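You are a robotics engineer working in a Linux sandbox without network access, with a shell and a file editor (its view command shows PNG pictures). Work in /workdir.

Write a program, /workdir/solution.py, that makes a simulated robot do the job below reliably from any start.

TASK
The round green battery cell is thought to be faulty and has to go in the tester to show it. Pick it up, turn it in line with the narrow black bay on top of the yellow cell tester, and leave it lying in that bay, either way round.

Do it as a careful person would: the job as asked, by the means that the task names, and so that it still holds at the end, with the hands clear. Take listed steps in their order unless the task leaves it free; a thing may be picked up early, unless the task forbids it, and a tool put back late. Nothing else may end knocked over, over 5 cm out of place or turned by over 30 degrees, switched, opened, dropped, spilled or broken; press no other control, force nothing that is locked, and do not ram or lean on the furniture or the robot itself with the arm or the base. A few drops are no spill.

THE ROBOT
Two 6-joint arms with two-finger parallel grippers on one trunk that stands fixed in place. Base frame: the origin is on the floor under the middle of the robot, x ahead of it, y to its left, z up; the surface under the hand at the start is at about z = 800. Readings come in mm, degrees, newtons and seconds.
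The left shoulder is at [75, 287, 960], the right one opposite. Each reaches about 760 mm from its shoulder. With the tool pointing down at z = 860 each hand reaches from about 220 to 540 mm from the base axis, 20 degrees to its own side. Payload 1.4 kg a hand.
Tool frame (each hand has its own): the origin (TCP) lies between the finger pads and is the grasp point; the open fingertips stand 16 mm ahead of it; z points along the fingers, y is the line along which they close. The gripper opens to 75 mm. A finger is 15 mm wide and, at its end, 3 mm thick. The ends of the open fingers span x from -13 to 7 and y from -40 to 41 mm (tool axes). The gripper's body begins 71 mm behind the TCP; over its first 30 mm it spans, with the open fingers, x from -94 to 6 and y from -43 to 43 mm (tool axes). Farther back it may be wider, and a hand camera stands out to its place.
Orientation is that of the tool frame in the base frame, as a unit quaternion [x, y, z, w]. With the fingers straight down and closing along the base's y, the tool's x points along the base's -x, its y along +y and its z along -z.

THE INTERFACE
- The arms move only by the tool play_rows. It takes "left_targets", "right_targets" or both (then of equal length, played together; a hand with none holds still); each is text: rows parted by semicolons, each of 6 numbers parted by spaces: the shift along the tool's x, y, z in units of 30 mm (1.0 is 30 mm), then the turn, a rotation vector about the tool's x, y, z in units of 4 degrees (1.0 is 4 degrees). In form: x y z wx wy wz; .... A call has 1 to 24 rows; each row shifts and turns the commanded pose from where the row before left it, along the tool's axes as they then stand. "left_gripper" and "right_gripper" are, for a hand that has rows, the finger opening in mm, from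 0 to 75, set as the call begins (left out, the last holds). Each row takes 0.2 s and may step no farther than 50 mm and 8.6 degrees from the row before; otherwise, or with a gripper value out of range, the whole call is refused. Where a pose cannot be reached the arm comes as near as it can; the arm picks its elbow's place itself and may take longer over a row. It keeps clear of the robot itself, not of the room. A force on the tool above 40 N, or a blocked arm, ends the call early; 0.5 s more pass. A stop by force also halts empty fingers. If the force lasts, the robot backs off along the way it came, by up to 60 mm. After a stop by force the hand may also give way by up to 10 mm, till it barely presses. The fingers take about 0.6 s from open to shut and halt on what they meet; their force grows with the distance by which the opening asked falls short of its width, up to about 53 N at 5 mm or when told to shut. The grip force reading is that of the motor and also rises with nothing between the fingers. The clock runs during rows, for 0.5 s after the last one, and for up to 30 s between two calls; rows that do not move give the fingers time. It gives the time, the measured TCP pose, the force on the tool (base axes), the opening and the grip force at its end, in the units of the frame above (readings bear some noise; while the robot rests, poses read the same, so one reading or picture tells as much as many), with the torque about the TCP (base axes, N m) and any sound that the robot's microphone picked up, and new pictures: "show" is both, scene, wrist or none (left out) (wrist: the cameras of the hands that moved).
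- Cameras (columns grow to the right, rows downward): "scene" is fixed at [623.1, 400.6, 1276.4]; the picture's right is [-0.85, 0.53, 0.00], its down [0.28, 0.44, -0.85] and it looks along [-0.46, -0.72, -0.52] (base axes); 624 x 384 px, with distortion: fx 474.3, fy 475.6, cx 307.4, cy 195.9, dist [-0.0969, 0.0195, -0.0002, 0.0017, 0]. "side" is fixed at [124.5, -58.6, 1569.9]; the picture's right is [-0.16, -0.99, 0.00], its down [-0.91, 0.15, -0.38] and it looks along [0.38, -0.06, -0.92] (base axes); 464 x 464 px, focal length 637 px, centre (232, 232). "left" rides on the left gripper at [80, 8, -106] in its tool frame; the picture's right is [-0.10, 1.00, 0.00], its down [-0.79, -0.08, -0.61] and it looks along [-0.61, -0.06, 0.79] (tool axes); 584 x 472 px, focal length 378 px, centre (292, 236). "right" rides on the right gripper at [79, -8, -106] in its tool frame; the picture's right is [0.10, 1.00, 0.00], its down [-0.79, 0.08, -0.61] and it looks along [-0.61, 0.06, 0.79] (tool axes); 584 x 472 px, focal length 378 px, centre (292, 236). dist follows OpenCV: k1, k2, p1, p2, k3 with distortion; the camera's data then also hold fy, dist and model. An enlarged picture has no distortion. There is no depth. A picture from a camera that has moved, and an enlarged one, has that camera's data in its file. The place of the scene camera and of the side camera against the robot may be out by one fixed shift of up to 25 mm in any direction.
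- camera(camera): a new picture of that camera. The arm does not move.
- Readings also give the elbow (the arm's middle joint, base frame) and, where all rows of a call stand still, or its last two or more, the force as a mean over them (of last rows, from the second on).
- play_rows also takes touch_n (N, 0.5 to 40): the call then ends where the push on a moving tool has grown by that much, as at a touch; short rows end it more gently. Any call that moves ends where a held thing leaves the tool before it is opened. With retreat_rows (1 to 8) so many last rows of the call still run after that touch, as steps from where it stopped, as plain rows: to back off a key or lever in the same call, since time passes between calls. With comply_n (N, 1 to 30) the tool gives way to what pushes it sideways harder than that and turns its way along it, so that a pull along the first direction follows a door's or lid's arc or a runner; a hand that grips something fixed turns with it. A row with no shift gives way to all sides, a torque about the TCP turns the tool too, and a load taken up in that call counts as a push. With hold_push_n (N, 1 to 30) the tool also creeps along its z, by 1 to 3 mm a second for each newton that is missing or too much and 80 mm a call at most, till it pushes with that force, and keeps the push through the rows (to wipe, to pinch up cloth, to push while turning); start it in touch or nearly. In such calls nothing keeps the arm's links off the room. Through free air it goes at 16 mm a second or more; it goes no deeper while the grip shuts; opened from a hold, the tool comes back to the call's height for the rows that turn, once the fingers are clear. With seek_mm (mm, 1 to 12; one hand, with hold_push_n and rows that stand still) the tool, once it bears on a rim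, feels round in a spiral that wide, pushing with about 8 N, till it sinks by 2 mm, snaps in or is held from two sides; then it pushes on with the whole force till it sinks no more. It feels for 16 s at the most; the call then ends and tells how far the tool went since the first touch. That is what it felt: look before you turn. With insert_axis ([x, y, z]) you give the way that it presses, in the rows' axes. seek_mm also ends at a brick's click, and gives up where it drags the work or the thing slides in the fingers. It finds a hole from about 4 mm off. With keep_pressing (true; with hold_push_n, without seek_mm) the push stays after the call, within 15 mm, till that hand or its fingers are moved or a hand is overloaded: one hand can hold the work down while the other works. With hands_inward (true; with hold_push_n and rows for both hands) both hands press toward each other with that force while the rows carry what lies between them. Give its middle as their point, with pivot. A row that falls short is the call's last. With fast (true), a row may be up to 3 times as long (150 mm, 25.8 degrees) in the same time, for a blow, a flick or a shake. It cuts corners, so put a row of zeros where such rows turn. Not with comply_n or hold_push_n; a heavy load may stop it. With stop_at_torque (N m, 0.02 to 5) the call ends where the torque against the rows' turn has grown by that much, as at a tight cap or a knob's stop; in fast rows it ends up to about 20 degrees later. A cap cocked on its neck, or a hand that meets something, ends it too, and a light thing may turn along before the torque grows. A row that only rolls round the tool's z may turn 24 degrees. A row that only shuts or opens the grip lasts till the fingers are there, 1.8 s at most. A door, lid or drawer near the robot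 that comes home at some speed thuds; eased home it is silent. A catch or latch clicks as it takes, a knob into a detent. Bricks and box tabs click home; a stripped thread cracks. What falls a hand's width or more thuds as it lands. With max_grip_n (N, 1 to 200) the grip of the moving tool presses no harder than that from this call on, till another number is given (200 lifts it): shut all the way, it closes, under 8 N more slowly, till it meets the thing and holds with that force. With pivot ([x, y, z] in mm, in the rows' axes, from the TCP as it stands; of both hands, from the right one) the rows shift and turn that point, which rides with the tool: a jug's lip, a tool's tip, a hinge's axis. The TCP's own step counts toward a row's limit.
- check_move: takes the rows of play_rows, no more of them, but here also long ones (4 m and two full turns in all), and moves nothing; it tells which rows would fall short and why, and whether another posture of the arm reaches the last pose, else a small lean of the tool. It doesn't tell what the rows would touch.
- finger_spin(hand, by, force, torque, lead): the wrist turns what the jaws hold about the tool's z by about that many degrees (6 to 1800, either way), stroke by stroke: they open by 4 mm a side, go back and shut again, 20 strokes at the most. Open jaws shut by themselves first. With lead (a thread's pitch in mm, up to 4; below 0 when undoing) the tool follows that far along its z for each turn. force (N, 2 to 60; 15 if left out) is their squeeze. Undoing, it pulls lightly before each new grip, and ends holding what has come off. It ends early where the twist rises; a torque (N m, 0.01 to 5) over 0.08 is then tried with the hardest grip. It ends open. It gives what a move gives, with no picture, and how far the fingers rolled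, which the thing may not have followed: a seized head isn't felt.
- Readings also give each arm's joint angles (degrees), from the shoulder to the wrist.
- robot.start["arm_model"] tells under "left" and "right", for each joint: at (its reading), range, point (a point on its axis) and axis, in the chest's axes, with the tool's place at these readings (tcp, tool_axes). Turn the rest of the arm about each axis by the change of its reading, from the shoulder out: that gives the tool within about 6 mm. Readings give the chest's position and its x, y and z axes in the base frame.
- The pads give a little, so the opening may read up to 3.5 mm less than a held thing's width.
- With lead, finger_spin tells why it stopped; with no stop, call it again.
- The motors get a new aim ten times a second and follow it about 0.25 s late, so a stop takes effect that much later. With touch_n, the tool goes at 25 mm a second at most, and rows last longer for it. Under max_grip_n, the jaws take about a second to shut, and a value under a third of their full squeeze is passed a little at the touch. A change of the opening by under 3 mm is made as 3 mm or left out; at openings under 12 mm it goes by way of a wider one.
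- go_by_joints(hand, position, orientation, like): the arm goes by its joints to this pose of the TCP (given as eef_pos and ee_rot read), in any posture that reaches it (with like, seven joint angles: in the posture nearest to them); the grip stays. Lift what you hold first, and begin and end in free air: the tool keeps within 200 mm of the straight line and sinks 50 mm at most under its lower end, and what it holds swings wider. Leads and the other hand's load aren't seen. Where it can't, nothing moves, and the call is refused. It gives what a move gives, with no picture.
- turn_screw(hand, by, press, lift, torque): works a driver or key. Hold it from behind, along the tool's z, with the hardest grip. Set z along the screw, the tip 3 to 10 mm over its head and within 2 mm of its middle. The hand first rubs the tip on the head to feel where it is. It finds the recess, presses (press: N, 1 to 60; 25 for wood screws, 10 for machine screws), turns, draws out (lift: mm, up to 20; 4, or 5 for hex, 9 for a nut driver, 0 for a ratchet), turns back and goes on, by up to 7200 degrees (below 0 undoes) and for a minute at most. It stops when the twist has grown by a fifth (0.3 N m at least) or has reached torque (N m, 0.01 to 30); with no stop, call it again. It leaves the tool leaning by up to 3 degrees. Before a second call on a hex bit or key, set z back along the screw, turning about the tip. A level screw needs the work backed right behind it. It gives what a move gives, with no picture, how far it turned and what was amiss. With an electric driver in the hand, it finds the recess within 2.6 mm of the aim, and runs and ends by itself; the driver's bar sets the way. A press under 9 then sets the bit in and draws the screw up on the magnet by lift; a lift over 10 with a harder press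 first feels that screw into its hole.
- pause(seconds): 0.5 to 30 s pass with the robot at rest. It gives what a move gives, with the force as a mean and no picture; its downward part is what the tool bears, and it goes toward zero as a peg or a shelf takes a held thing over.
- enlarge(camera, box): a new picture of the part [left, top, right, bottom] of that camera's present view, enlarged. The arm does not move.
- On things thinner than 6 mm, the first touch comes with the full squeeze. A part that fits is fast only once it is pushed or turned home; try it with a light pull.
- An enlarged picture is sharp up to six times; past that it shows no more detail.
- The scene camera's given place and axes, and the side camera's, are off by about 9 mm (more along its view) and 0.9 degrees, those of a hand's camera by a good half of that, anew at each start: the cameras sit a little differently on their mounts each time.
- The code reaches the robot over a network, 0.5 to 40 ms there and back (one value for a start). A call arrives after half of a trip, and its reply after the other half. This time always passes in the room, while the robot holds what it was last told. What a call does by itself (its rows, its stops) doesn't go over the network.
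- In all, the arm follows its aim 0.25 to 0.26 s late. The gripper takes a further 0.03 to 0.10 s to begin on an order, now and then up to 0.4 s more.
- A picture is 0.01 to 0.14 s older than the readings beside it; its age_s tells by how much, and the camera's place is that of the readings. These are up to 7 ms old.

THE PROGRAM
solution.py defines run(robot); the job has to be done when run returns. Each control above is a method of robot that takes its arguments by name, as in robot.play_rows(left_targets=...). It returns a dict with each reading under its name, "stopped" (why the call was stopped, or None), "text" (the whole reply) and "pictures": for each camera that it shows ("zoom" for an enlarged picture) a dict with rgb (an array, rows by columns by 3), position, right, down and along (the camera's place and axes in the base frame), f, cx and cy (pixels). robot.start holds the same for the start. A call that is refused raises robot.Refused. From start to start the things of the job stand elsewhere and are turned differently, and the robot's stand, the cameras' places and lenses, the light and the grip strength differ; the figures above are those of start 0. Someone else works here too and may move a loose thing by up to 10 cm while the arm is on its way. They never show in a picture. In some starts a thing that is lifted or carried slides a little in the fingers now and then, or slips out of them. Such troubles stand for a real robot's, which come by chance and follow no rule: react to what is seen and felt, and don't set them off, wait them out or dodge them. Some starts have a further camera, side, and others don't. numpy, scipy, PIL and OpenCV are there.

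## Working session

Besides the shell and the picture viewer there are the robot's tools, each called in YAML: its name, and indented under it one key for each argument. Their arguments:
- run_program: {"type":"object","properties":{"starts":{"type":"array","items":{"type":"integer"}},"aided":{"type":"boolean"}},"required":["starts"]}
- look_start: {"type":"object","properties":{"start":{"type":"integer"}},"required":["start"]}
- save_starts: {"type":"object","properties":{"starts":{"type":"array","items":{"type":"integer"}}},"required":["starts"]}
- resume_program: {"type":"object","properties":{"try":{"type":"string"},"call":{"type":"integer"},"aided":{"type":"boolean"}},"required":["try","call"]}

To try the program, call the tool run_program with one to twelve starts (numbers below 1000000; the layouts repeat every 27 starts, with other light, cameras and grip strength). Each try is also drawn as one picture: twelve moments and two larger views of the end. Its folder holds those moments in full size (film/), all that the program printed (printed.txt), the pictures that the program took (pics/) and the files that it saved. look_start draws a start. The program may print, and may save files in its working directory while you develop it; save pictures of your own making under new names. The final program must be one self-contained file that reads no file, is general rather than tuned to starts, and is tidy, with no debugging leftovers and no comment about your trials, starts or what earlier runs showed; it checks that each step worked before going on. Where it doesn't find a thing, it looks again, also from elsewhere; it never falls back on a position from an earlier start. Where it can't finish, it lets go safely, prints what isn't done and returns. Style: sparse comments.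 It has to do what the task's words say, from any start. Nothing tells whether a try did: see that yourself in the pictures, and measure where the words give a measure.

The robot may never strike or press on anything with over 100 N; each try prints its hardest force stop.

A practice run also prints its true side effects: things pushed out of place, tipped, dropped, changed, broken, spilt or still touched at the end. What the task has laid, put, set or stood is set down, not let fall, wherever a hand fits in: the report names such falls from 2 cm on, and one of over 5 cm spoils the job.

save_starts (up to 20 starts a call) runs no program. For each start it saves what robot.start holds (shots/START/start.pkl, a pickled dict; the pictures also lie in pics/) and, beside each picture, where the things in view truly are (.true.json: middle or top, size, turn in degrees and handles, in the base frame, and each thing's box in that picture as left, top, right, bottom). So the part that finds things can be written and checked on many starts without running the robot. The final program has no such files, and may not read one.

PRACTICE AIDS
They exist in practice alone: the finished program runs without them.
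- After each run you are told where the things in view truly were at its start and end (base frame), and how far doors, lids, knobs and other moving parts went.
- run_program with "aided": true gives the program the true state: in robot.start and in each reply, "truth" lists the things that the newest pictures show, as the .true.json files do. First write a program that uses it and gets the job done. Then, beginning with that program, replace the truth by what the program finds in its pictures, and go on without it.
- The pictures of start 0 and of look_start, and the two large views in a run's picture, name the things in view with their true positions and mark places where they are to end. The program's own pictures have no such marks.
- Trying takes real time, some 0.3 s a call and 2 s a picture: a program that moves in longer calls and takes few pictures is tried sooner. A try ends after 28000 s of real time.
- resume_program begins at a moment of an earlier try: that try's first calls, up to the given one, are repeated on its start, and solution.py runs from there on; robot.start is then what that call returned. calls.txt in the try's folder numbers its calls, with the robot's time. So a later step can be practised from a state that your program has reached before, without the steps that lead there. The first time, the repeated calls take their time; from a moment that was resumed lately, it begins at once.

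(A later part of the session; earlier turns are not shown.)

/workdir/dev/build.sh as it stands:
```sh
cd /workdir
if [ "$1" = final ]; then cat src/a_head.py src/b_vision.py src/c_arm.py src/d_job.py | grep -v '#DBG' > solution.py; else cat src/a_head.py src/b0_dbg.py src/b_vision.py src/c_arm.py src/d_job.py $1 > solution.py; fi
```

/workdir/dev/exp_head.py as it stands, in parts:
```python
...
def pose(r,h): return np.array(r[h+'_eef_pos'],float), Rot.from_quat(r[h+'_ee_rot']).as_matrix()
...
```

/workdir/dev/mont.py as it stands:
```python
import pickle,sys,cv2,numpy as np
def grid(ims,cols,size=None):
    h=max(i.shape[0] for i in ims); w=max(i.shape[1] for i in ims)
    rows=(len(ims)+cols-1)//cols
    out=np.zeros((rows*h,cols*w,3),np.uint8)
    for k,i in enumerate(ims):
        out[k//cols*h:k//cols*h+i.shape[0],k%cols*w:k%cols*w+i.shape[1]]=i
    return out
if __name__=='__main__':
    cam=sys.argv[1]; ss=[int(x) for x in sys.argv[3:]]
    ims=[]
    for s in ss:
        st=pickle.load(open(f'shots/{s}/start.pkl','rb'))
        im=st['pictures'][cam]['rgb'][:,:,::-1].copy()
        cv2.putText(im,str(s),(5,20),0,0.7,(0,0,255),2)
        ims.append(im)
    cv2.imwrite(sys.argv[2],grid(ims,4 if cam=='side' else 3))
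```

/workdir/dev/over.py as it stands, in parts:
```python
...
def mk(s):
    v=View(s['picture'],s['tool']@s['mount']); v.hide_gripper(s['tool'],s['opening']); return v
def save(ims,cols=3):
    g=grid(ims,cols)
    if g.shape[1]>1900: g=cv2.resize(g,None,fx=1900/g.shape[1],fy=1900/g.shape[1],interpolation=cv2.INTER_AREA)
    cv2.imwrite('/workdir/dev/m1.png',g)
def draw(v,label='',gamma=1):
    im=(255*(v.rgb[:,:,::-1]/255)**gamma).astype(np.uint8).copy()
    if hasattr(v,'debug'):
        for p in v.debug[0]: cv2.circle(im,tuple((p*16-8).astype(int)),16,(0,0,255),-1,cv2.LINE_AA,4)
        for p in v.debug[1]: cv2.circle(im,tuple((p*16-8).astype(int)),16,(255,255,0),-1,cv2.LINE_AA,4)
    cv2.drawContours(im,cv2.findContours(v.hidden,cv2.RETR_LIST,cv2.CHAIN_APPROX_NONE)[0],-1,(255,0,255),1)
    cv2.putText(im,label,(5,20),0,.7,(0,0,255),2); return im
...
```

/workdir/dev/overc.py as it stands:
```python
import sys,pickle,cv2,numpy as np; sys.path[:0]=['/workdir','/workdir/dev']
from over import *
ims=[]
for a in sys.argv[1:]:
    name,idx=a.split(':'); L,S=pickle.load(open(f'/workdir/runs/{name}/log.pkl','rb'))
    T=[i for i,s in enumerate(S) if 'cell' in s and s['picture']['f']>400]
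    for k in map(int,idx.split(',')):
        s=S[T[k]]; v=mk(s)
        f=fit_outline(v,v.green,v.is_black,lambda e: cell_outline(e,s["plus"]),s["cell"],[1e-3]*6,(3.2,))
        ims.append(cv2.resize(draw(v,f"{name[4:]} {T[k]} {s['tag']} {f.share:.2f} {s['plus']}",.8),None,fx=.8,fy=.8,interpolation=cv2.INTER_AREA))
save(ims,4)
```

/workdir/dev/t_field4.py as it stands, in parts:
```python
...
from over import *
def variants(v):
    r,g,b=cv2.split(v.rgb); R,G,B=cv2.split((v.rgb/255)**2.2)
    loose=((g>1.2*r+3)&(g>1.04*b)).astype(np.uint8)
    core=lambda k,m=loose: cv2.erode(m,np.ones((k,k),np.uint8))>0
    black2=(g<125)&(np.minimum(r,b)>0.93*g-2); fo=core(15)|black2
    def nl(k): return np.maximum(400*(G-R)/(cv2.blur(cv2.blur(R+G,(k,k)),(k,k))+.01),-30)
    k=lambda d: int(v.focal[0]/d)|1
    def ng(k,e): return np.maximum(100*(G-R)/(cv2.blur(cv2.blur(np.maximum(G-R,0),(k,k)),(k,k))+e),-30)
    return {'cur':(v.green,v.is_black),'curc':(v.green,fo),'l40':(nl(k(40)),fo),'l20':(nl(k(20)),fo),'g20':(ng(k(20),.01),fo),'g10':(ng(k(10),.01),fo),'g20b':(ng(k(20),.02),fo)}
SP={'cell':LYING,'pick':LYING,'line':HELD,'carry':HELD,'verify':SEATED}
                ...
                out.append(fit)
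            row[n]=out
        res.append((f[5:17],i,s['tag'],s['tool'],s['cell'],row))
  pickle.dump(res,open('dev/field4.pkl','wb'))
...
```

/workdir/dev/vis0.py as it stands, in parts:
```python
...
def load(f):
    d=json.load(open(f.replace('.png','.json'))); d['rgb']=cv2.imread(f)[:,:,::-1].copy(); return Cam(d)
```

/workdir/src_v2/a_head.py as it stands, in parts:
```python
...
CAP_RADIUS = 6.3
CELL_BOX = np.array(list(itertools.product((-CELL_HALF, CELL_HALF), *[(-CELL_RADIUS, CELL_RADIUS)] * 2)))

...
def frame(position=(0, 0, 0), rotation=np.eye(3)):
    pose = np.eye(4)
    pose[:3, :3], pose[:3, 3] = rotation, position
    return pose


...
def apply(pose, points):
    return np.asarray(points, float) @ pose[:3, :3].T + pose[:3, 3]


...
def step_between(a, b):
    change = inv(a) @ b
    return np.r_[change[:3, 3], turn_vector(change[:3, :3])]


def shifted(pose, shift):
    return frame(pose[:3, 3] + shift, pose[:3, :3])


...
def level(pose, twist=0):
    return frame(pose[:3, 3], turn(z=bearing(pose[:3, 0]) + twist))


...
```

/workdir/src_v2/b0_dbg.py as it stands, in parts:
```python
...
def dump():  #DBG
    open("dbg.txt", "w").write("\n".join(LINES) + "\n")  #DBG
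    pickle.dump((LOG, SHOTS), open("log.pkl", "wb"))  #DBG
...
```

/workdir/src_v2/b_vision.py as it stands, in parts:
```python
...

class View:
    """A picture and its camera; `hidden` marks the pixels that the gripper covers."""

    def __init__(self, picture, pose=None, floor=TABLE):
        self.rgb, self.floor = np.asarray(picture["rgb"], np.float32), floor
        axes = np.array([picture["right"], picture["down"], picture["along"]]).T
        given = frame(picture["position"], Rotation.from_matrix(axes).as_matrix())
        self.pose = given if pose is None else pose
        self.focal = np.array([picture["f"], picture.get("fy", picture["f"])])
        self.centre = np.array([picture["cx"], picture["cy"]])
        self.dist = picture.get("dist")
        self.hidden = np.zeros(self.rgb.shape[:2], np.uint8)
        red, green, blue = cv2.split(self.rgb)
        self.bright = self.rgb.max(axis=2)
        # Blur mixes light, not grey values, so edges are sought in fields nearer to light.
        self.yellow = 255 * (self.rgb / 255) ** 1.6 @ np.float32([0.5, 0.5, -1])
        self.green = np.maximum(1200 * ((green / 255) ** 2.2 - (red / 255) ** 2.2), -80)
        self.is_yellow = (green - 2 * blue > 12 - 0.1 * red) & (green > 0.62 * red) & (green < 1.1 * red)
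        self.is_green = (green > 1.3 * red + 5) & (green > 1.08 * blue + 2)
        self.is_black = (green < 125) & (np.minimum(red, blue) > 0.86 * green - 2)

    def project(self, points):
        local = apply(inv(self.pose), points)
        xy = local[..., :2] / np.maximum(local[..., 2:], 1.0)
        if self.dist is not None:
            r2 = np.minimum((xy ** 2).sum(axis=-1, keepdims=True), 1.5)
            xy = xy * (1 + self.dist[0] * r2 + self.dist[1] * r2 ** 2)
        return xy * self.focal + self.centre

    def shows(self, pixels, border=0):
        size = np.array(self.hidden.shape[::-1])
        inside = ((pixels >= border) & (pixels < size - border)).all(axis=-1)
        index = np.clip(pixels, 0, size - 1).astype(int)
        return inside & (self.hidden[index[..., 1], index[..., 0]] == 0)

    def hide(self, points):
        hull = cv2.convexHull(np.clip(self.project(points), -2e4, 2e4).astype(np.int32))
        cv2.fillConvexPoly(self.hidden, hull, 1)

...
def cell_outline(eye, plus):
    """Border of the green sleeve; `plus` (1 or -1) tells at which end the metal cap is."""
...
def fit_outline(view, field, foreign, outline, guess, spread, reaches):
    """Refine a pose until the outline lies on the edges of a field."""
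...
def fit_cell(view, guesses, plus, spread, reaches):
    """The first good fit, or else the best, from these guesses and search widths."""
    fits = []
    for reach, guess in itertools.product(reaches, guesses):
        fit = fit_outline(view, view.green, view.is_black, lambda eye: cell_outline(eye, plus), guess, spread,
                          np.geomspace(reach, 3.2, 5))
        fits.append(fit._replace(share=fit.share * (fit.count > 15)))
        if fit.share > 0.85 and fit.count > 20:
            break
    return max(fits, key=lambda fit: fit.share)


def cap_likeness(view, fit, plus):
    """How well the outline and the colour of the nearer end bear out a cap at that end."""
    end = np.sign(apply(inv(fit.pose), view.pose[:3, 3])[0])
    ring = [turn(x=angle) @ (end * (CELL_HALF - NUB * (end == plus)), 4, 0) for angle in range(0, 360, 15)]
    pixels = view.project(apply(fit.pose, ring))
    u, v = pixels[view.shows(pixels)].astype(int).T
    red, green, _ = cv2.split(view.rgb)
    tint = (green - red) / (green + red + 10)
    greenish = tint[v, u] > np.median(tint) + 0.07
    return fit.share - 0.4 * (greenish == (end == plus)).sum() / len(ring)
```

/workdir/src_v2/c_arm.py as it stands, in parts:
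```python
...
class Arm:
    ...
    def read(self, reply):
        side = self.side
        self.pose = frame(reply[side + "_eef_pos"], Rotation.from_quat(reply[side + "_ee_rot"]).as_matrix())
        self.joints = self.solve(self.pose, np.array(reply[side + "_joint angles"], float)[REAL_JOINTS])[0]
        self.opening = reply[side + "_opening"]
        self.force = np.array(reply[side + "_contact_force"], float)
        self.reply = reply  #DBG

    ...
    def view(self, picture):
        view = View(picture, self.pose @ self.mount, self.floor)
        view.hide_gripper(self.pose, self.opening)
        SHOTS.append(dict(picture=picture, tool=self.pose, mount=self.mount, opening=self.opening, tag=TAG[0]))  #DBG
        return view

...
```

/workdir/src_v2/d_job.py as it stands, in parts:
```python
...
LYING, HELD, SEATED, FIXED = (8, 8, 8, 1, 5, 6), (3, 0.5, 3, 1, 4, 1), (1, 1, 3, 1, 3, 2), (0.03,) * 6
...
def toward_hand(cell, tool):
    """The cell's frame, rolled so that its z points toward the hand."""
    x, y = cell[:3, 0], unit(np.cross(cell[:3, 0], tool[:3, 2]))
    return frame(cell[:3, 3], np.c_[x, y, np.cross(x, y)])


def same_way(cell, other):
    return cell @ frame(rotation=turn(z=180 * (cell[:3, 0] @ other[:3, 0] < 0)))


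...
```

```bash
cd /workdir && python - <<'E'
s=open('dev/t_field4.py').read()
a=s.index("    return {'cur'"); b=s.index("SP={")
s=s[:a]+'''    r_,g_,b_=cv2.split(cv2.blur(v.rgb,(3,3))); m=((g_>1.15*r_+3)&(g_>1.03*b_)).astype(np.uint8)
    near=lambda k,m: cv2.dilate(m,np.ones((k,k),np.uint8))>0
    f=ng(k(10),.01)
    ref=np.float32(cv2.blur(loose.astype(np.float32),(15,15)))
    return {'cur':(v.green,v.is_black),'g10':(f,fo),'g10n':(f,fo|~near(9,loose)),'g10m':(f,core(15,m)|black2|~near(9,m)),'g10m0':(f,core(15,m)|~near(5,m)),'box':(f,(ref>.995)|(ref<.1)|black2),'box0':(f,(ref>.995)|(ref<.1))}
'''+s[b:]
s=s.replace("            row[n]=out\n","            row[n]=out; FP.setdefault(n,[]).append(fit_cell(v0,[shifted(s['cell'],s['cell'][:3,1]*40)],plus,sp,(6,14)).share)\n").replace("res=[];","res=[]; FP={};")
s+="  for n in FP: print(n,'false',np.percentile(FP[n],[50,90,100]).round(2))\n"
open('dev/t_field4.py','w').write(s)
E
python dev/t_field4.py 019 020 021
```

```text
cell 32
  cur      share [0.63 0.72 0.93 0.96] repeat [0.01 0.08 4.31] bias [-0.  0.  0.  0.] p95 [0.11 0.01 0.14 0.36]
  g10      share [0.67 0.81 0.95 0.97] repeat [0.   0.06 1.08] bias [-0.04  0.    0.06  0.04] p95 [ 3.72  0.12  1.34 13.29]
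  g10n     share [0.67 0.81 0.94 0.96] repeat [0.   0.05 1.08] bias [-0.04  0.    0.06  0.04] p95 [ 3.72  0.11  1.34 13.29]
  g10m     share [0.67 0.81 0.95 0.97] repeat [0.   0.04 1.06] bias [-0.04  0.    0.06  0.04] p95 [ 3.68  0.12  1.34 13.09]
  g10m0    share [0.67 0.81 0.93 0.96] repeat [0.   0.03 1.06] bias [-0.04  0.    0.06  0.04] p95 [ 3.68  0.1   1.34 13.09]
  box      share [0.67 0.82 0.95 0.96] repeat [0.   0.04 0.11] bias [-0.04  0.    0.06  0.04] p95 [ 3.7   0.13  1.34 13.29]
  box0     share [0.67 0.82 0.95 0.96] repeat [0.   0.04 0.11] bias [-0.04  0.    0.06  0.04] p95 [ 3.7   0.13  1.34 13.29]
pick 79
  cur      share [0.21 0.45 0.66 0.8 ] repeat [0.   0.46 9.32] bias [0. 0. 0. 0.] p95 [1.16 0.04 0.21 0.59]
  g10      share [0.42 0.62 0.79 0.91] repeat [0.   0.07 2.4 ] bias [-0.   -0.    0.    0.02] p95 [ 4.08  0.27  0.69 10.9 ]
  g10n     share [0.42 0.58 0.67 0.79] repeat [0.   0.04 5.68] bias [-0.03 -0.    0.02  0.04] p95 [ 4.11  0.17  1.51 11.04]
  g10m     share [0.42 0.62 0.68 0.82] repeat [0.   0.03 2.93] bias [-0.02 -0.    0.02  0.05] p95 [ 5.53  0.19  1.63 11.39]
  g10m0    share [0.39 0.58 0.66 0.78] repeat [0.   0.03 4.26] bias [-0.04 -0.    0.03  0.05] p95 [ 4.82  0.17  1.59 11.04]
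  box      share [0.39 0.57 0.68 0.82] repeat [0.   0.05 6.01] bias [-0.02 -0.    0.02  0.05] p95 [ 4.11  0.19  1.46 11.04]
  box0     share [0.41 0.58 0.68 0.83] repeat [0.   0.05 5.83] bias [-0.02 -0.    0.02  0.05] p95 [ 4.11  0.19  1.46 11.04]
line 79
  cur      share [0.56 0.79 0.87 0.92] repeat [0.01 0.04 6.36] bias [-0. -0.  0.  0.] p95 [0.58 0.03 0.32 1.  ]
  g10      share [0.77 0.81 0.9  0.95] repeat [0.01 0.02 0.09] bias [ 0.06  0.   -0.08  0.03] p95 [0.79 0.07 0.86 0.76]
  g10n     share [0.46 0.67 0.87 0.92] repeat [0.01 0.05 0.46] bias [ 0.06  0.   -0.1   0.05] p95 [0.79 0.09 0.88 1.17]
  g10m     share [0.53 0.79 0.9  0.93] repeat [0.01 0.02 0.22] bias [ 0.07  0.   -0.08 -0.  ] p95 [0.79 0.08 0.86 0.76]
  g10m0    share [0.51 0.72 0.9  0.92] repeat [0.01 0.02 0.94] bias [ 0.07  0.   -0.08  0.03] p95 [0.79 0.08 0.88 0.78]
  box      share [0.46 0.61 0.87 0.92] repeat [0.01 0.03 0.98] bias [ 0.06  0.   -0.08  0.04] p95 [0.79 0.08 0.88 1.17]
  box0     share [0.46 0.61 0.87 0.92] repeat [0.01 0.03 0.98] bias [ 0.06  0.   -0.08  0.04] p95 [0.79 0.08 0.88 1.17]
verify 25
  cur      share [0.58 0.76 0.92 0.99] repeat [0.01 0.12 2.38] bias [ 0.01 -0.   -0.01 -0.01] p95 [2.04 0.01 0.18 3.01]
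  g10      share [0.75 0.79 0.88 0.95] repeat [0.01 0.07 0.37] bias [-0.02  0.    0.04  0.03] p95 [1.96 0.04 0.32 2.95]
  g10n     share [0.68 0.73 0.88 0.95] repeat [0.01 0.08 0.15] bias [-0.02  0.    0.04  0.03] p95 [1.96 0.03 0.32 2.95]
  g10m     share [0.75 0.78 0.87 0.92] repeat [0.01 0.09 0.2 ] bias [-0.02  0.    0.04  0.03] p95 [1.96 0.04 0.36 2.95]
  g10m0    share [0.71 0.76 0.87 0.91] repeat [0.01 0.07 0.15] bias [-0.02  0.    0.03  0.03] p95 [1.96 0.03 0.39 2.95]
  box      share [0.7  0.75 0.87 0.95] repeat [0.01 0.09 0.8 ] bias [-0.02  0.    0.04  0.03] p95 [1.96 0.04 0.32 2.95]
  box0     share [0.7  0.75 0.87 0.95] repeat [0.01 0.06 0.3 ] bias [-0.02  0.    0.04  0.03] p95 [1.96 0.04 0.32 2.95]
cur held spread [[0.33, 0.34], [1.05, 0.63], [6.01, 3.18]]
g10 held spread [[0.39, 0.45], [0.9, 1.11], [1.34, 1.32]]
g10n held spread [[0.4, 0.6], [0.9, 1.11], [1.34, 1.32]]
g10m held spread [[0.35, 0.45], [0.9, 1.11], [1.34, 1.32]]
g10m0 held spread [[0.38, 0.5], [0.9, 1.11], [1.34, 1.32]]
box held spread [[0.39, 0.55], [0.9, 1.11], [1.34, 1.32]]
box0 held spread [[0.39, 0.55], [0.9, 1.11], [1.34, 1.32]]
cur false [0.   0.24 0.38]
g10 false [0.   0.36 0.53]
g10n false [0. 0. 0.]
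g10m false [0. 0. 0.]
g10m0 false [0. 0. 0.]
box false [0. 0. 0.]
box0 false [0. 0. 0.]
```

```bash
cd /workdir && python - <<'E'
s=open('src/b_vision.py').read()
s=s.replace('''        self.green = np.maximum(1200 * ((green / 255) ** 2.2 - (red / 255) ** 2.2), -80)
''','''        # Green counts against the green near by, so that the cell keeps its edges in the hand's shadow.
        excess, near = (green / 255) ** 2.2 - (red / 255) ** 2.2, int(self.focal[0] / 10)
        self.green = np.maximum(100 * excess / (blur(blur(np.maximum(excess, 0), near), near) + 0.01), -30)
''')
s=s.replace('''        self.is_black = (green < 125) & (np.minimum(red, blue) > 0.86 * green - 2)
''','''        greenish = (green > 1.2 * red + 3) & (green > 1.04 * blue)
        black = (green < 125) & (np.minimum(red, blue) > 0.93 * green - 2)
        self.off_rim = black | (blur(greenish, 15) > 0.999) | (blur(greenish, near // 2) < 0.03)
''')
s=s.replace("view.is_black","view.off_rim")
s=s.replace('''class View:
''','''def blur(image, width):
    return cv2.blur(image.astype(np.float32), (width, width))


class View:
''')
open('src/b_vision.py','w').write(s)
E
sed -i 's/is_black/off_rim/' dev/over.py dev/overc.py dev/t_field4.py dev/t_held.py
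sh dev/build.sh
python - <<'E'
s=open('/workdir/dev/t_field4.py').read()
a=s.index("def variants"); b=s.index("SP={")
s=s[:a]+"def variants(v): return {'new':(v.green,v.off_rim)}\n"+s[b:]
open('/workdir/dev/t_field5.py','w').write(s)
E
python dev/t_field5.py 019 020 021
cat > dev/t_cap2.py <<'E'
import sys,pickle,cv2,numpy as np,glob; sys.path[:0]=['/workdir','/workdir/dev']
from over import *
ims=[]
for f in sorted(sum([glob.glob(f'runs/{p}*/log.pkl') for p in sys.argv[1:]],[])):
    L,S=pickle.load(open(f,'rb'))
    T=[i for i,s in enumerate(S) if 'cell' in s and s['picture']['f']>400 and s['tag'] in('cell','pick')][:3]
    line=f[5:17]
    for k,i in enumerate(T):
        s=S[i]; v0,v=mk(S[i-1]),mk(s); end=np.sign(apply(inv(s['cell']),v.pose[:3,3])[0]); out=[]; sh=[]
        for plus in (end,-end):
            fit=fit_cell(v0,[level(s['cell'])@frame(rotation=np.eye(3)) if 0 else s['cell']],plus,LYING,(6,14))
            fit=fit_cell(v,[fit.pose],plus,np.minimum(LYING,4),(8,))
            out.append(cap_likeness(v,fit,plus)); sh.append(fit.share)
        line+=f" | {sh[0]:.2f} {sh[1]:.2f} {out[0]-out[1]:+.2f}"
    if T: print(line, 'used','cap' if S[T[-1]]['plus']==end else 'flat')
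E
python dev/t_cap2.py 019 020 021
```

```text
cell 32
  new      share [0.67 0.81 0.95 0.97] repeat [0.   0.06 1.08] bias [-0.04  0.    0.06  0.04] p95 [ 3.72  0.12  1.34 13.29]
pick 79
  new      share [0.39 0.59 0.76 0.91] repeat [0.   0.07 3.5 ] bias [-0.   -0.   -0.    0.03] p95 [ 4.21  0.29  1.48 11.39]
line 79
  new      share [0.46 0.79 0.89 0.93] repeat [0.01 0.03 0.46] bias [ 0.07  0.   -0.09  0.05] p95 [0.79 0.08 0.89 1.05]
verify 25
  new      share [0.75 0.79 0.88 0.95] repeat [0.01 0.1  0.7 ] bias [-0.02  0.    0.04  0.03] p95 [1.96 0.04 0.32 2.95]
new held spread [[0.39, 0.5], [0.89, 1.11], [1.34, 1.32]]
new false [0. 0. 0.]
019_start108 | 0.96 0.82 +0.14 | 0.99 0.91 +0.48 | 0.66 0.47 +0.18 used cap
019_start109 | 1.00 0.79 +0.21 | 1.00 0.92 +0.48 | 0.75 0.74 +0.41 used cap
019_start110 | 0.82 0.99 -0.57 | 0.80 1.00 -0.60 | 0.76 0.92 -0.56 used flat
019_start111 | 0.93 0.83 +0.11 | 0.83 0.87 -0.44 | 0.84 0.99 -0.54 used cap
019_start112 | 0.82 1.00 -0.58 | 0.84 1.00 -0.56 | 0.84 1.00 -0.56 used flat
019_start113 | 0.96 0.75 +0.21 | 0.99 0.74 +0.25 | 0.80 0.64 +0.27 used cap
019_start114 | 0.86 0.99 -0.53 | 0.86 1.00 -0.54 | 0.64 0.76 -0.52 used flat
019_start115 | 1.00 0.99 -0.39 | 0.84 0.97 -0.53 | 0.66 0.79 -0.53 used cap
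019_start116 | 0.99 0.74 +0.25 | 0.99 0.91 +0.48 | 0.84 0.80 +0.44 used cap
020_start117 | 0.96 0.78 +0.18 | 0.99 0.66 +0.33 | 0.93 0.62 +0.32 used cap
020_start118 | 0.68 0.67 -0.39 | 0.67 0.67 -0.40 | 0.64 0.64 -0.40 used flat
020_start119 | 0.92 0.78 +0.14 | 0.95 0.71 +0.24 | 0.72 0.67 +0.05 used cap
020_start120 | 0.95 0.84 +0.11 | 1.00 0.70 +0.30 | 0.67 0.45 +0.22 used cap
020_start121 | 1.00 0.95 +0.45 | 0.99 0.91 +0.48 | 0.82 0.79 +0.43 used cap
020_start122 | 0.82 0.99 -0.57 | 0.82 0.99 -0.57 | 0.62 0.79 -0.57 used flat
020_start123 | 0.96 0.79 +0.17 | 0.93 0.68 +0.28 | 0.51 0.51 +0.35 used cap
020_start124 | 0.96 0.70 +0.26 | 0.99 0.92 +0.47 | 0.91 0.62 +0.29 used cap
020_start125 | 0.95 0.83 +0.12 | 0.95 0.87 +0.23 | 0.75 0.72 +0.03 used cap
021_start126 | 1.00 0.83 +0.30 | 0.97 0.79 +0.30 | 0.80 0.68 +0.52 used cap
021_start127 | 0.99 0.95 +0.44 | 0.97 0.88 +0.49 | 0.87 0.86 +0.41 used cap
021_start129 | 1.00 0.91 +0.49 | 0.92 0.86 +0.47 | 0.97 0.67 +0.30 used cap
021_start130 | 0.95 0.79 +0.19 | 0.97 0.89 +0.48 | 0.88 0.83 +0.45 used cap
021_start131 | 0.96 0.82 +0.14 | 0.99 0.89 +0.49 | 0.87 0.75 +0.52 used cap
021_start133 | 0.80 0.97 -0.57 | 0.54 0.99 -0.85 | 0.41 0.49 -0.48 used flat
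021_start134 | 0.99 0.86 +0.13 | 0.99 0.67 +0.32 | 0.66 0.57 +0.09 used cap
```

```bash
cd /workdir && python - <<'E'
import sys,pickle,cv2,numpy as np; sys.path[:0]=['/workdir','/workdir/dev']
from over import *
res=pickle.load(open('dev/field4.pkl','rb'))
ims=[]
def show(name,i,pose,plus):
    s=pickle.load(open(f'runs/{name}/log.pkl','rb'))[1][i]; v=mk(s)
    f=fit_outline(v,v.green,v.off_rim,lambda e: cell_outline(e,plus),pose,[1e-3]*6,(3.2,))
    ims.append(cv2.resize(draw(v,f"{name[4:]} {i} {f.share:.2f} {plus}",.8),None,fx=.8,fy=.8,interpolation=cv2.INTER_AREA))
for r in [r for r in res if r[0]=='019_start111'][:4]:
    s=pickle.load(open(f'runs/{r[0]}/log.pkl','rb'))[1][r[1]]; show(r[0],r[1],r[5]['new'][0].pose,s['plus'])
for tag in('line','pick'):
  for r in sorted([r for r in res if r[2]==tag and r[0]!='021_start133'],key=lambda r:min(f.share for f in r[5]['new']))[:4]:
    s=pickle.load(open(f'runs/{r[0]}/log.pkl','rb'))[1][r[1]]; f=min(r[5]['new'],key=lambda f:f.share); show(r[0],r[1],f.pose,s['plus'])
save(ims,4)
E
```

```text
(no output)
```

View /workdir/dev/m1.png

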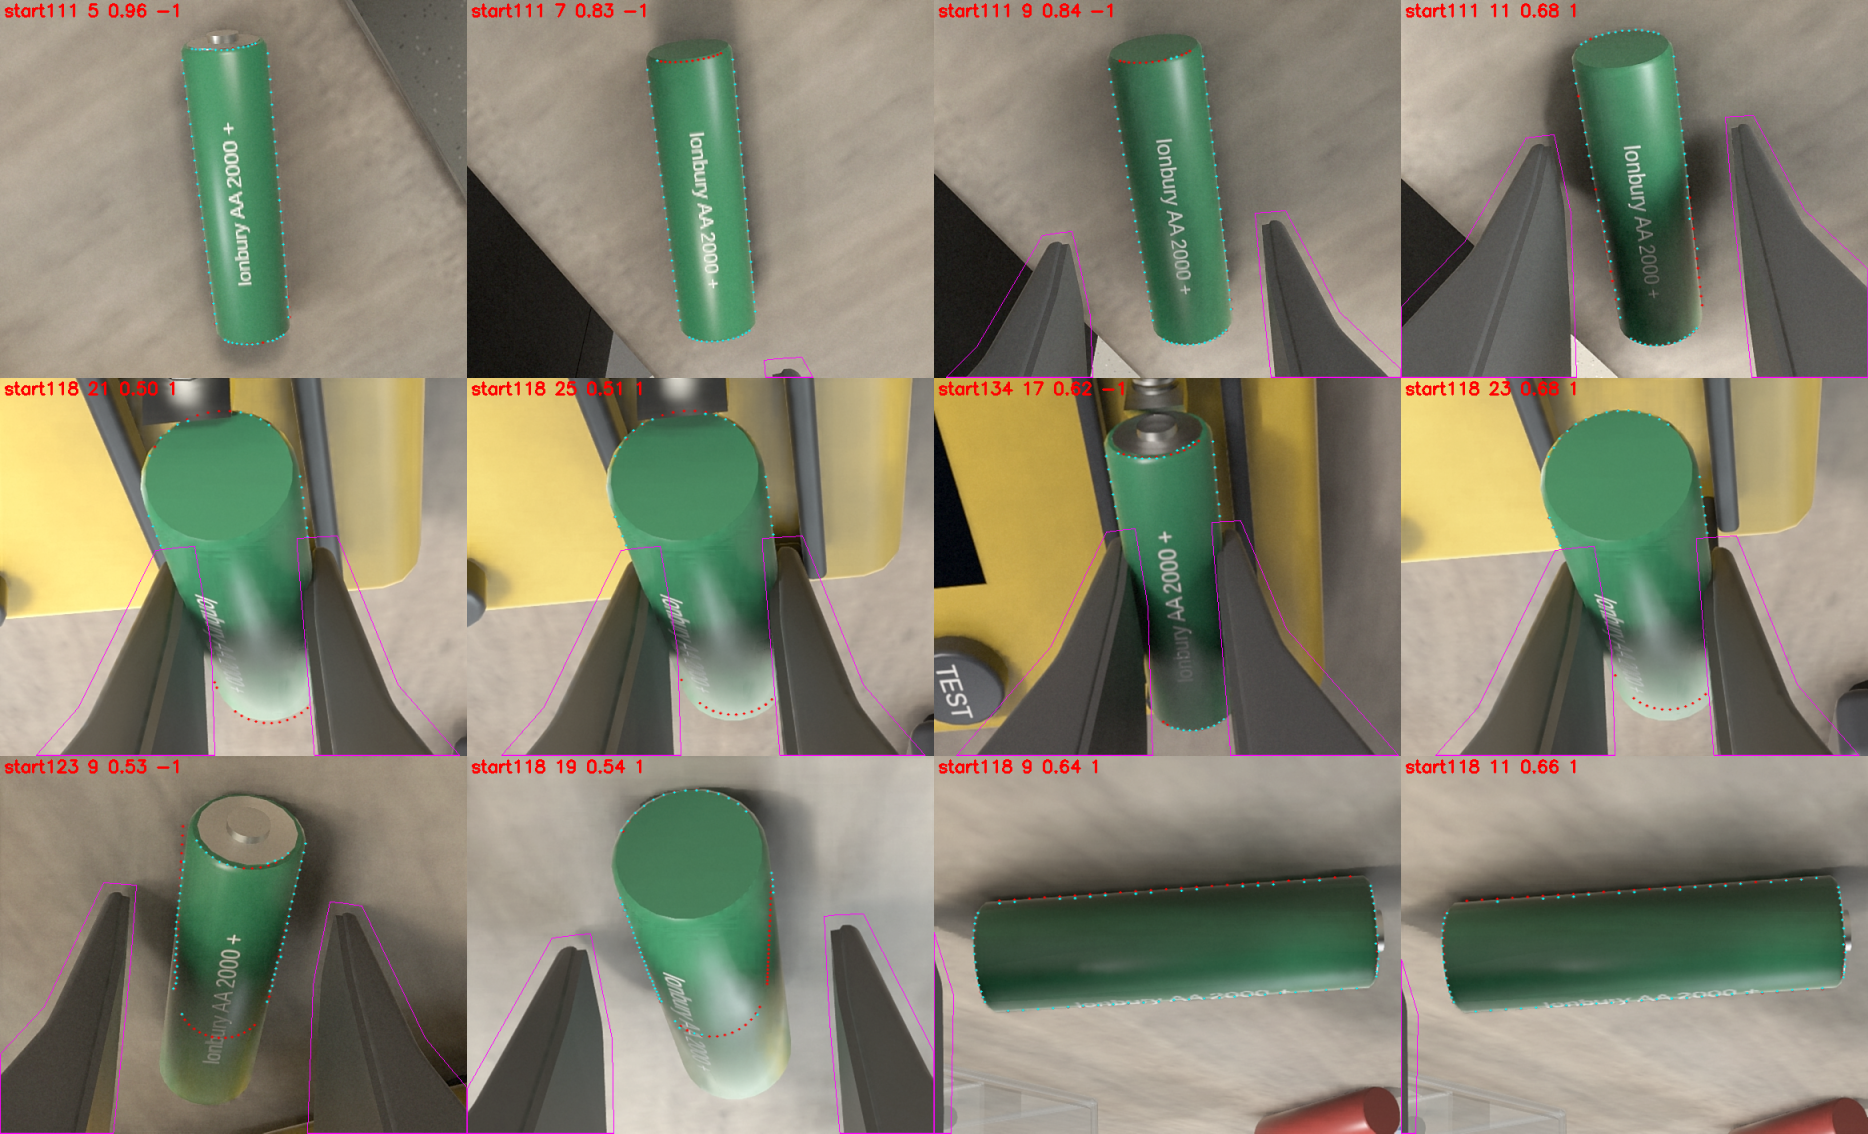

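```bash
cd /workdir && python - <<'E'
s=open('src/b_vision.py').read()
s=s.replace(" | (blur(greenish, near // 2) < 0.03)","")
s=s.replace('''        fits.append(fit._replace(share=fit.share * (fit.count > 15)))
        if fit.share > 0.85 and fit.count > 20:
''','''        sleeve = view.pick_out(view.is_green, apply(fit.pose, CELL_GRID))
        fits.append(fit._replace(share=fit.share * (fit.count > 15 and sleeve.sum() > 0.2 * len(sleeve))))
        if fits[-1].share > 0.85 and fit.count > 20:
''')
s=s.replace('''    def hide(self, points):
''','''    def pick_out(self, image, points):
        pixels = self.project(points)
        u, v = pixels[self.shows(pixels)].astype(int).T
        return image[v, u]

    def hide(self, points):
''')
s=s.replace('''    pixels = view.project(apply(fit.pose, ring))
    u, v = pixels[view.shows(pixels)].astype(int).T
''','')
s=s.replace("greenish = tint[v, u] > np.median(tint) + 0.07","greenish = view.pick_out(tint, apply(fit.pose, ring)) > np.median(tint) + 0.07")
open('src/b_vision.py','w').write(s)
s=open('src/a_head.py').read()
s=s.replace('''CELL_BOX = ''','''CELL_GRID = np.array(list(itertools.product(range(-22, 23, 4), (-4, 0, 4), [3.0])))
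CELL_BOX = ''')
open('src/a_head.py','w').write(s)
E
sh dev/build.sh
cat > dev/t_seq.py <<'E'
import sys,pickle,cv2,numpy as np,glob; sys.path[:0]=['/workdir','/workdir/dev']
from over import *
SPS={'loose':LYING,'tight':(4,4,4,1,1,2),'vt':(2.5,2.5,2.5,1,.5,1)}
out={n:[] for n in SPS}; keep=[]
for f in sorted(sum([glob.glob(f'runs/{p}*/log.pkl') for p in sys.argv[1:]],[])):
    L,S=pickle.load(open(f,'rb')); S=S[:40]
    T=[i for i,s in enumerate(S) if 'cell' in s and s['picture']['f']>400]
    for n,sp in SPS.items():
        cell=None; line=''
        for i in T:
            s=S[i]; v0,v=mk(S[i-1]),mk(s)
            if s['tag']=='cell':
                fits={p:fit_cell(v,[fit_cell(v0,[toward_hand(level(s['cell']),s['tool'])],p,LYING,(6,14)).pose],p,np.minimum(LYING,4),(8,)) for p in(1,-1)}
                plus=max(fits,key=lambda p:cap_likeness(v,fits[p],p)); cell=toward_hand(fits[plus].pose,s['tool'])
            elif s['tag']=='pick':
                if cell[:3,0]@s['cell'][:3,0]<0: cell=same_way(cell,s['cell']); plus=-plus
                g=toward_hand(cell,s['tool'])
                fit=fit_cell(v,[fit_cell(v0,[g],plus,sp,(6,14)).pose],plus,np.minimum(sp,4),(8,))
                d=step_between(g,fit.pose); cell=fit.pose
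                out[n].append((fit.share,*d)); keep.append((n,f[5:17],i,fit,plus,d))
pickle.dump(keep,open('dev/seq.pkl','wb'))
for n,o in out.items():
    o=np.array(o); print(n,'share',np.percentile(o[:,0],[0,5,25,50]).round(2),'step p50/95/100',np.percentile(abs(o[:,[1,2,3,5,6]]),[50,95,100],axis=0).round(1).tolist())
for k in keep:
    if k[3].share<.6 or abs(k[5][4])>3 or norm(k[5][:3])>7: print(k[0],k[1],k[2],round(k[3].share,2),k[5].round(1))
E
python dev/t_seq.py 019 020 021; python dev/t_field5.py 019 020 021
```

```text
loose share [0.61 0.64 0.8  0.92] step p50/95/100 [[1.1, 0.7, 0.4, 0.2, 0.1], [3.4, 3.6, 2.0, 0.9, 0.4], [4.8, 4.7, 3.3, 7.6, 1.8]]
tight share [0.61 0.64 0.8  0.92] step p50/95/100 [[1.1, 0.7, 0.4, 0.2, 0.1], [3.4, 3.6, 2.0, 0.8, 0.4], [4.8, 4.7, 3.3, 6.7, 0.8]]
vt share [0.61 0.64 0.79 0.91] step p50/95/100 [[1.0, 0.7, 0.4, 0.1, 0.1], [3.4, 3.6, 2.5, 0.7, 0.4], [5.2, 4.7, 3.2, 3.0, 0.5]]
loose 019_start111 9 0.99 [-3.8  0.   0.2  0.  -7.6  0.7]
tight 019_start111 9 1.0 [-4.   0.   0.6  0.  -6.7  0.6]
vt 019_start111 9 0.75 [-5.2  0.3  2.8  0.  -3.   0.1]
cell 32
  new      share [0.67 0.81 0.95 0.97] repeat [0.   0.06 1.08] bias [-0.04  0.    0.06  0.04] p95 [ 3.72  0.12  1.34 13.29]
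pick 79
  new      share [0.42 0.61 0.79 0.91] repeat [0.   0.07 4.93] bias [ 0.   -0.   -0.    0.02] p95 [ 4.09  0.27  0.75 10.9 ]
line 79
  new      share [0.77 0.81 0.9  0.95] repeat [0.01 0.02 0.09] bias [ 0.06  0.   -0.08  0.03] p95 [0.79 0.07 0.86 0.76]
verify 25
  new      share [0.75 0.79 0.88 0.95] repeat [0.01 0.1  0.37] bias [-0.02  0.    0.04  0.03] p95 [1.96 0.04 0.32 2.95]
new held spread [[0.39, 0.45], [0.9, 1.11], [1.34, 1.32]]
new false [0. 0. 0.]
```

```bash
cd /workdir && cat dev/t_plan.py; python - <<'E'
import pickle
s=pickle.load(open('shots/0/start.pkl','rb')); m=s['arm_model']['left']; print(m['range'],m['at'],m['point'],m['tcp'])
E
cat dev/sum.py; python dev/sum.py 019 020
```

```text
import sys,pickle,time; sys.path[:0]=['/workdir','/workdir/dev']
from solution import *
class R:
    def check_move(self,**k): return dict(text='ok')
for s in [int(a) for a in sys.argv[1:]] or range(27):
    r=R(); r.start=pickle.load(open(f'/workdir/shots/{s}/start.pkl','rb')); t=time.time()
    j=Job(r); views=list(j.views); j.overview=lambda: views; j.survey(); j.plan(); print(s,LINES[-1],round(time.time()-t,1))
[[-148.0, 173.0], [-88.0, 118.0], [0.0, 0.0], [2.0, 175.0], [-88.0, 88.0], [2.0, 178.0], [-118.0, 118.0]] [42.25, 13.09, 0.0, 87.2, 79.94, 90.56, 42.27] [[60.0, 300.0, -40.9], [74.8, 286.5, 0.0], [74.8, 286.5, 0.0], [119.1, 246.3, 257.1], [305.4, 77.1, 272.4], [334.5, 50.7, 198.3], [305.4, 77.6, 163.1]] [261.8, 78.9, 32.0]
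import sys,glob,re,numpy as np
num=lambda s:[float(x) for x in re.findall(r'-?\d+\.?\d*',s)]
for d in sorted(sum([glob.glob(f'/workdir/runs/{p}*') for p in sys.argv[1:]],[])):
    L=open(d+'/dbg.txt').read().split('\n'); G=lambda k:[l for l in L if l.startswith(k)]
    sv=num(G('survey')[0]); c0=num(G('cell ')[0]); T=np.array([num(l)[:7] for l in G('tester ')]); H=np.array([num(l)[:6] for l in G('held')]).reshape(-1,6)
    C=np.array([num(l)[:8] for l in G('cell ')]); O=[num(l) for l in G('OFFSET')]
    plans=[re.sub(r'plan (\w)\w* (\w)\w* \((.*?)\).*',r'\1\2(\3)',l).replace(' ','').replace('False','').replace('True','E') for l in G('plan')]
    ref=[re.sub(r'refined \((.*?)\).*',r'\1',l).replace(' ','').replace('False','').replace('True','E') for l in G('refined')]
    print(d[-8:],*plans,'>',ref[-1],'dcell %.0f'%np.hypot(c0[0]-sv[6],c0[1]-sv[7]),'picks',len(G('miss')),'line',len(H),'slide',np.ptp(H[-6:,[0,2,4]],axis=0).round(1) if len(H) else '',
      'Tmin %.2f'%T[:,6].min(),'tilt %.1f'%np.hypot(T[-1,3],T[-1,4]),'Cmin %.2f'%C[:,6].min(),'plus',C[-1,7],'end',O[-1][:3],'tips',len(G('tips ['))  ,'presses',len(G('   pressed')),*[l[8:40] for l in G('TROUBLE')],*[l[:30] for l in G('STOP')])
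start108 Tr(10,0,) > 10,0, dcell 8 picks 3 line 5 slide [0.3 0.4 0.5] Tmin 0.93 tilt 3.6 Cmin 0.79 plus 73.0 end [1.03, -0.89, 6.26] tips 2 presses 2
start109 Tr(10,0,) > 10,0, dcell 5 picks 3 line 3 slide [0.3 0.4 0.2] Tmin 0.98 tilt 0.7 Cmin 0.89 plus 76.0 end [0.86, 0.67, 6.5] tips 2 presses 2
start110 Tl(10,0,) > 15,0, dcell 24 picks 7 line 3 slide [0.2 0.3 0.1] Tmin 0.87 tilt 3.8 Cmin 0.86 plus 66.0 end [0.36, -0.26, 6.86] tips 1 presses 2
start111 Tl(0,0,) > 0,0, dcell 21 picks 3 line 2 slide [0.1 0.2 0.2] Tmin 0.91 tilt 1.6 Cmin 0.64 plus 73.0 end [1.1, -0.15, 6.1] tips 2 presses 2
start112 Tr(15,0,) Tr(15,0,) > 25,0, dcell 4 picks 5 line 3 slide [0.3 0.5 0.3] Tmin 0.40 tilt 5.8 Cmin 0.82 plus 62.0 end [0.22, 1.4, 7.07] tips 2 presses 2 the tester is not where it was
start113 Tr(5,0,) > 10,0, dcell 15 picks 3 line 4 slide [0.4 0.5 0.3] Tmin 0.72 tilt 3.9 Cmin 0.87 plus 74.0 end [0.92, -0.21, 6.36] tips 2 presses 2
start114 Tr(10,0,) Tr(10,0,) > 10,0, dcell 4 picks 4 line 3 slide [0.  0.1 0. ] Tmin 0.60 tilt 3.4 Cmin 0.75 plus 76.0 end [-0.61, 1.12, 6.33] tips 3 presses 3 the cell does not lie flat in th
start115 Tr(0,0,) > 0,0, dcell 11 picks 3 line 2 slide [0.2 0.2 0.2] Tmin 0.93 tilt 0.2 Cmin 0.78 plus 76.0 end [-0.84, 0.43, 6.78] tips 1 presses 2
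start116 Tl(5,0,) > 10,0, dcell 16 picks 3 line 5 slide [0.8 0.6 0.7] Tmin 0.94 tilt 1.8 Cmin 0.82 plus 74.0 end [0.37, 0.09, 7.1] tips 2 presses 2
start117 Tl(10,0,) > 10,0, dcell 13 picks 6 line 5 slide [0.4 0.6 0.5] Tmin 0.98 tilt 3.9 Cmin 0.78 plus -0.51 end [0.81, -0.3, 6.39] tips 2 presses 2
start118 Tl(35,0,E) Tl(35,0,) > 35,0, dcell 12 picks 7 line 3 slide [0. 0. 0.] Tmin 0.92 tilt 3.7 Cmin 0.61 plus 0.81 end [-0.27, -1.24, 6.84] tips 1 presses 3
start119 Tl(0,0,) > 0,0, dcell 5 picks 4 line 2 slide [0. 0. 0.] Tmin 0.89 tilt 1.3 Cmin 0.63 plus -0.5 end [0.84, -0.43, 6.09] tips 2 presses 2
start120 Tl(0,0,) > 0,0, dcell 3 picks 3 line 2 slide [0.2 0.2 0.1] Tmin 0.89 tilt 0.8 Cmin 0.66 plus -0.67 end [0.91, -0.87, 6.13] tips 2 presses 2
start121 Tl(10,0,) > 10,0, dcell 1 picks 3 line 5 slide [0.4 0.3 0.6] Tmin 0.98 tilt 1.9 Cmin 0.68 plus -0.55 end [0.81, -1.23, 6.5] tips 1 presses 2
start122 Tl(0,0,) > 0,0, dcell 15 picks 3 line 3 slide [0.4 0.6 0.7] Tmin 0.92 tilt 4.1 Cmin 0.67 plus 0.91 end [-0.26, 0.98, 5.55] tips 1 presses 2
start123 Tr(10,0,) > 10,0, dcell 12 picks 3 line 3 slide [1.7 2.2 0.9] Tmin 0.93 tilt 1.6 Cmin 0.66 plus -0.8 end [1.13, -0.53, 6.35] tips 2 presses 2
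start124 Tr(0,0,) > 0,0, dcell 1 picks 3 line 3 slide [0.5 0.3 0.7] Tmin 0.97 tilt 1.3 Cmin 0.74 plus -0.81 end [0.8, 0.59, 6.4] tips 1 presses 2
start125 Tl(0,0,) > 0,0, dcell 17 picks 3 line 2 slide [0.1 0.2 0.2] Tmin 0.96 tilt 1.7 Cmin 0.64 plus -0.43 end [0.6, -0.2, 6.56] tips 1 presses 2
```

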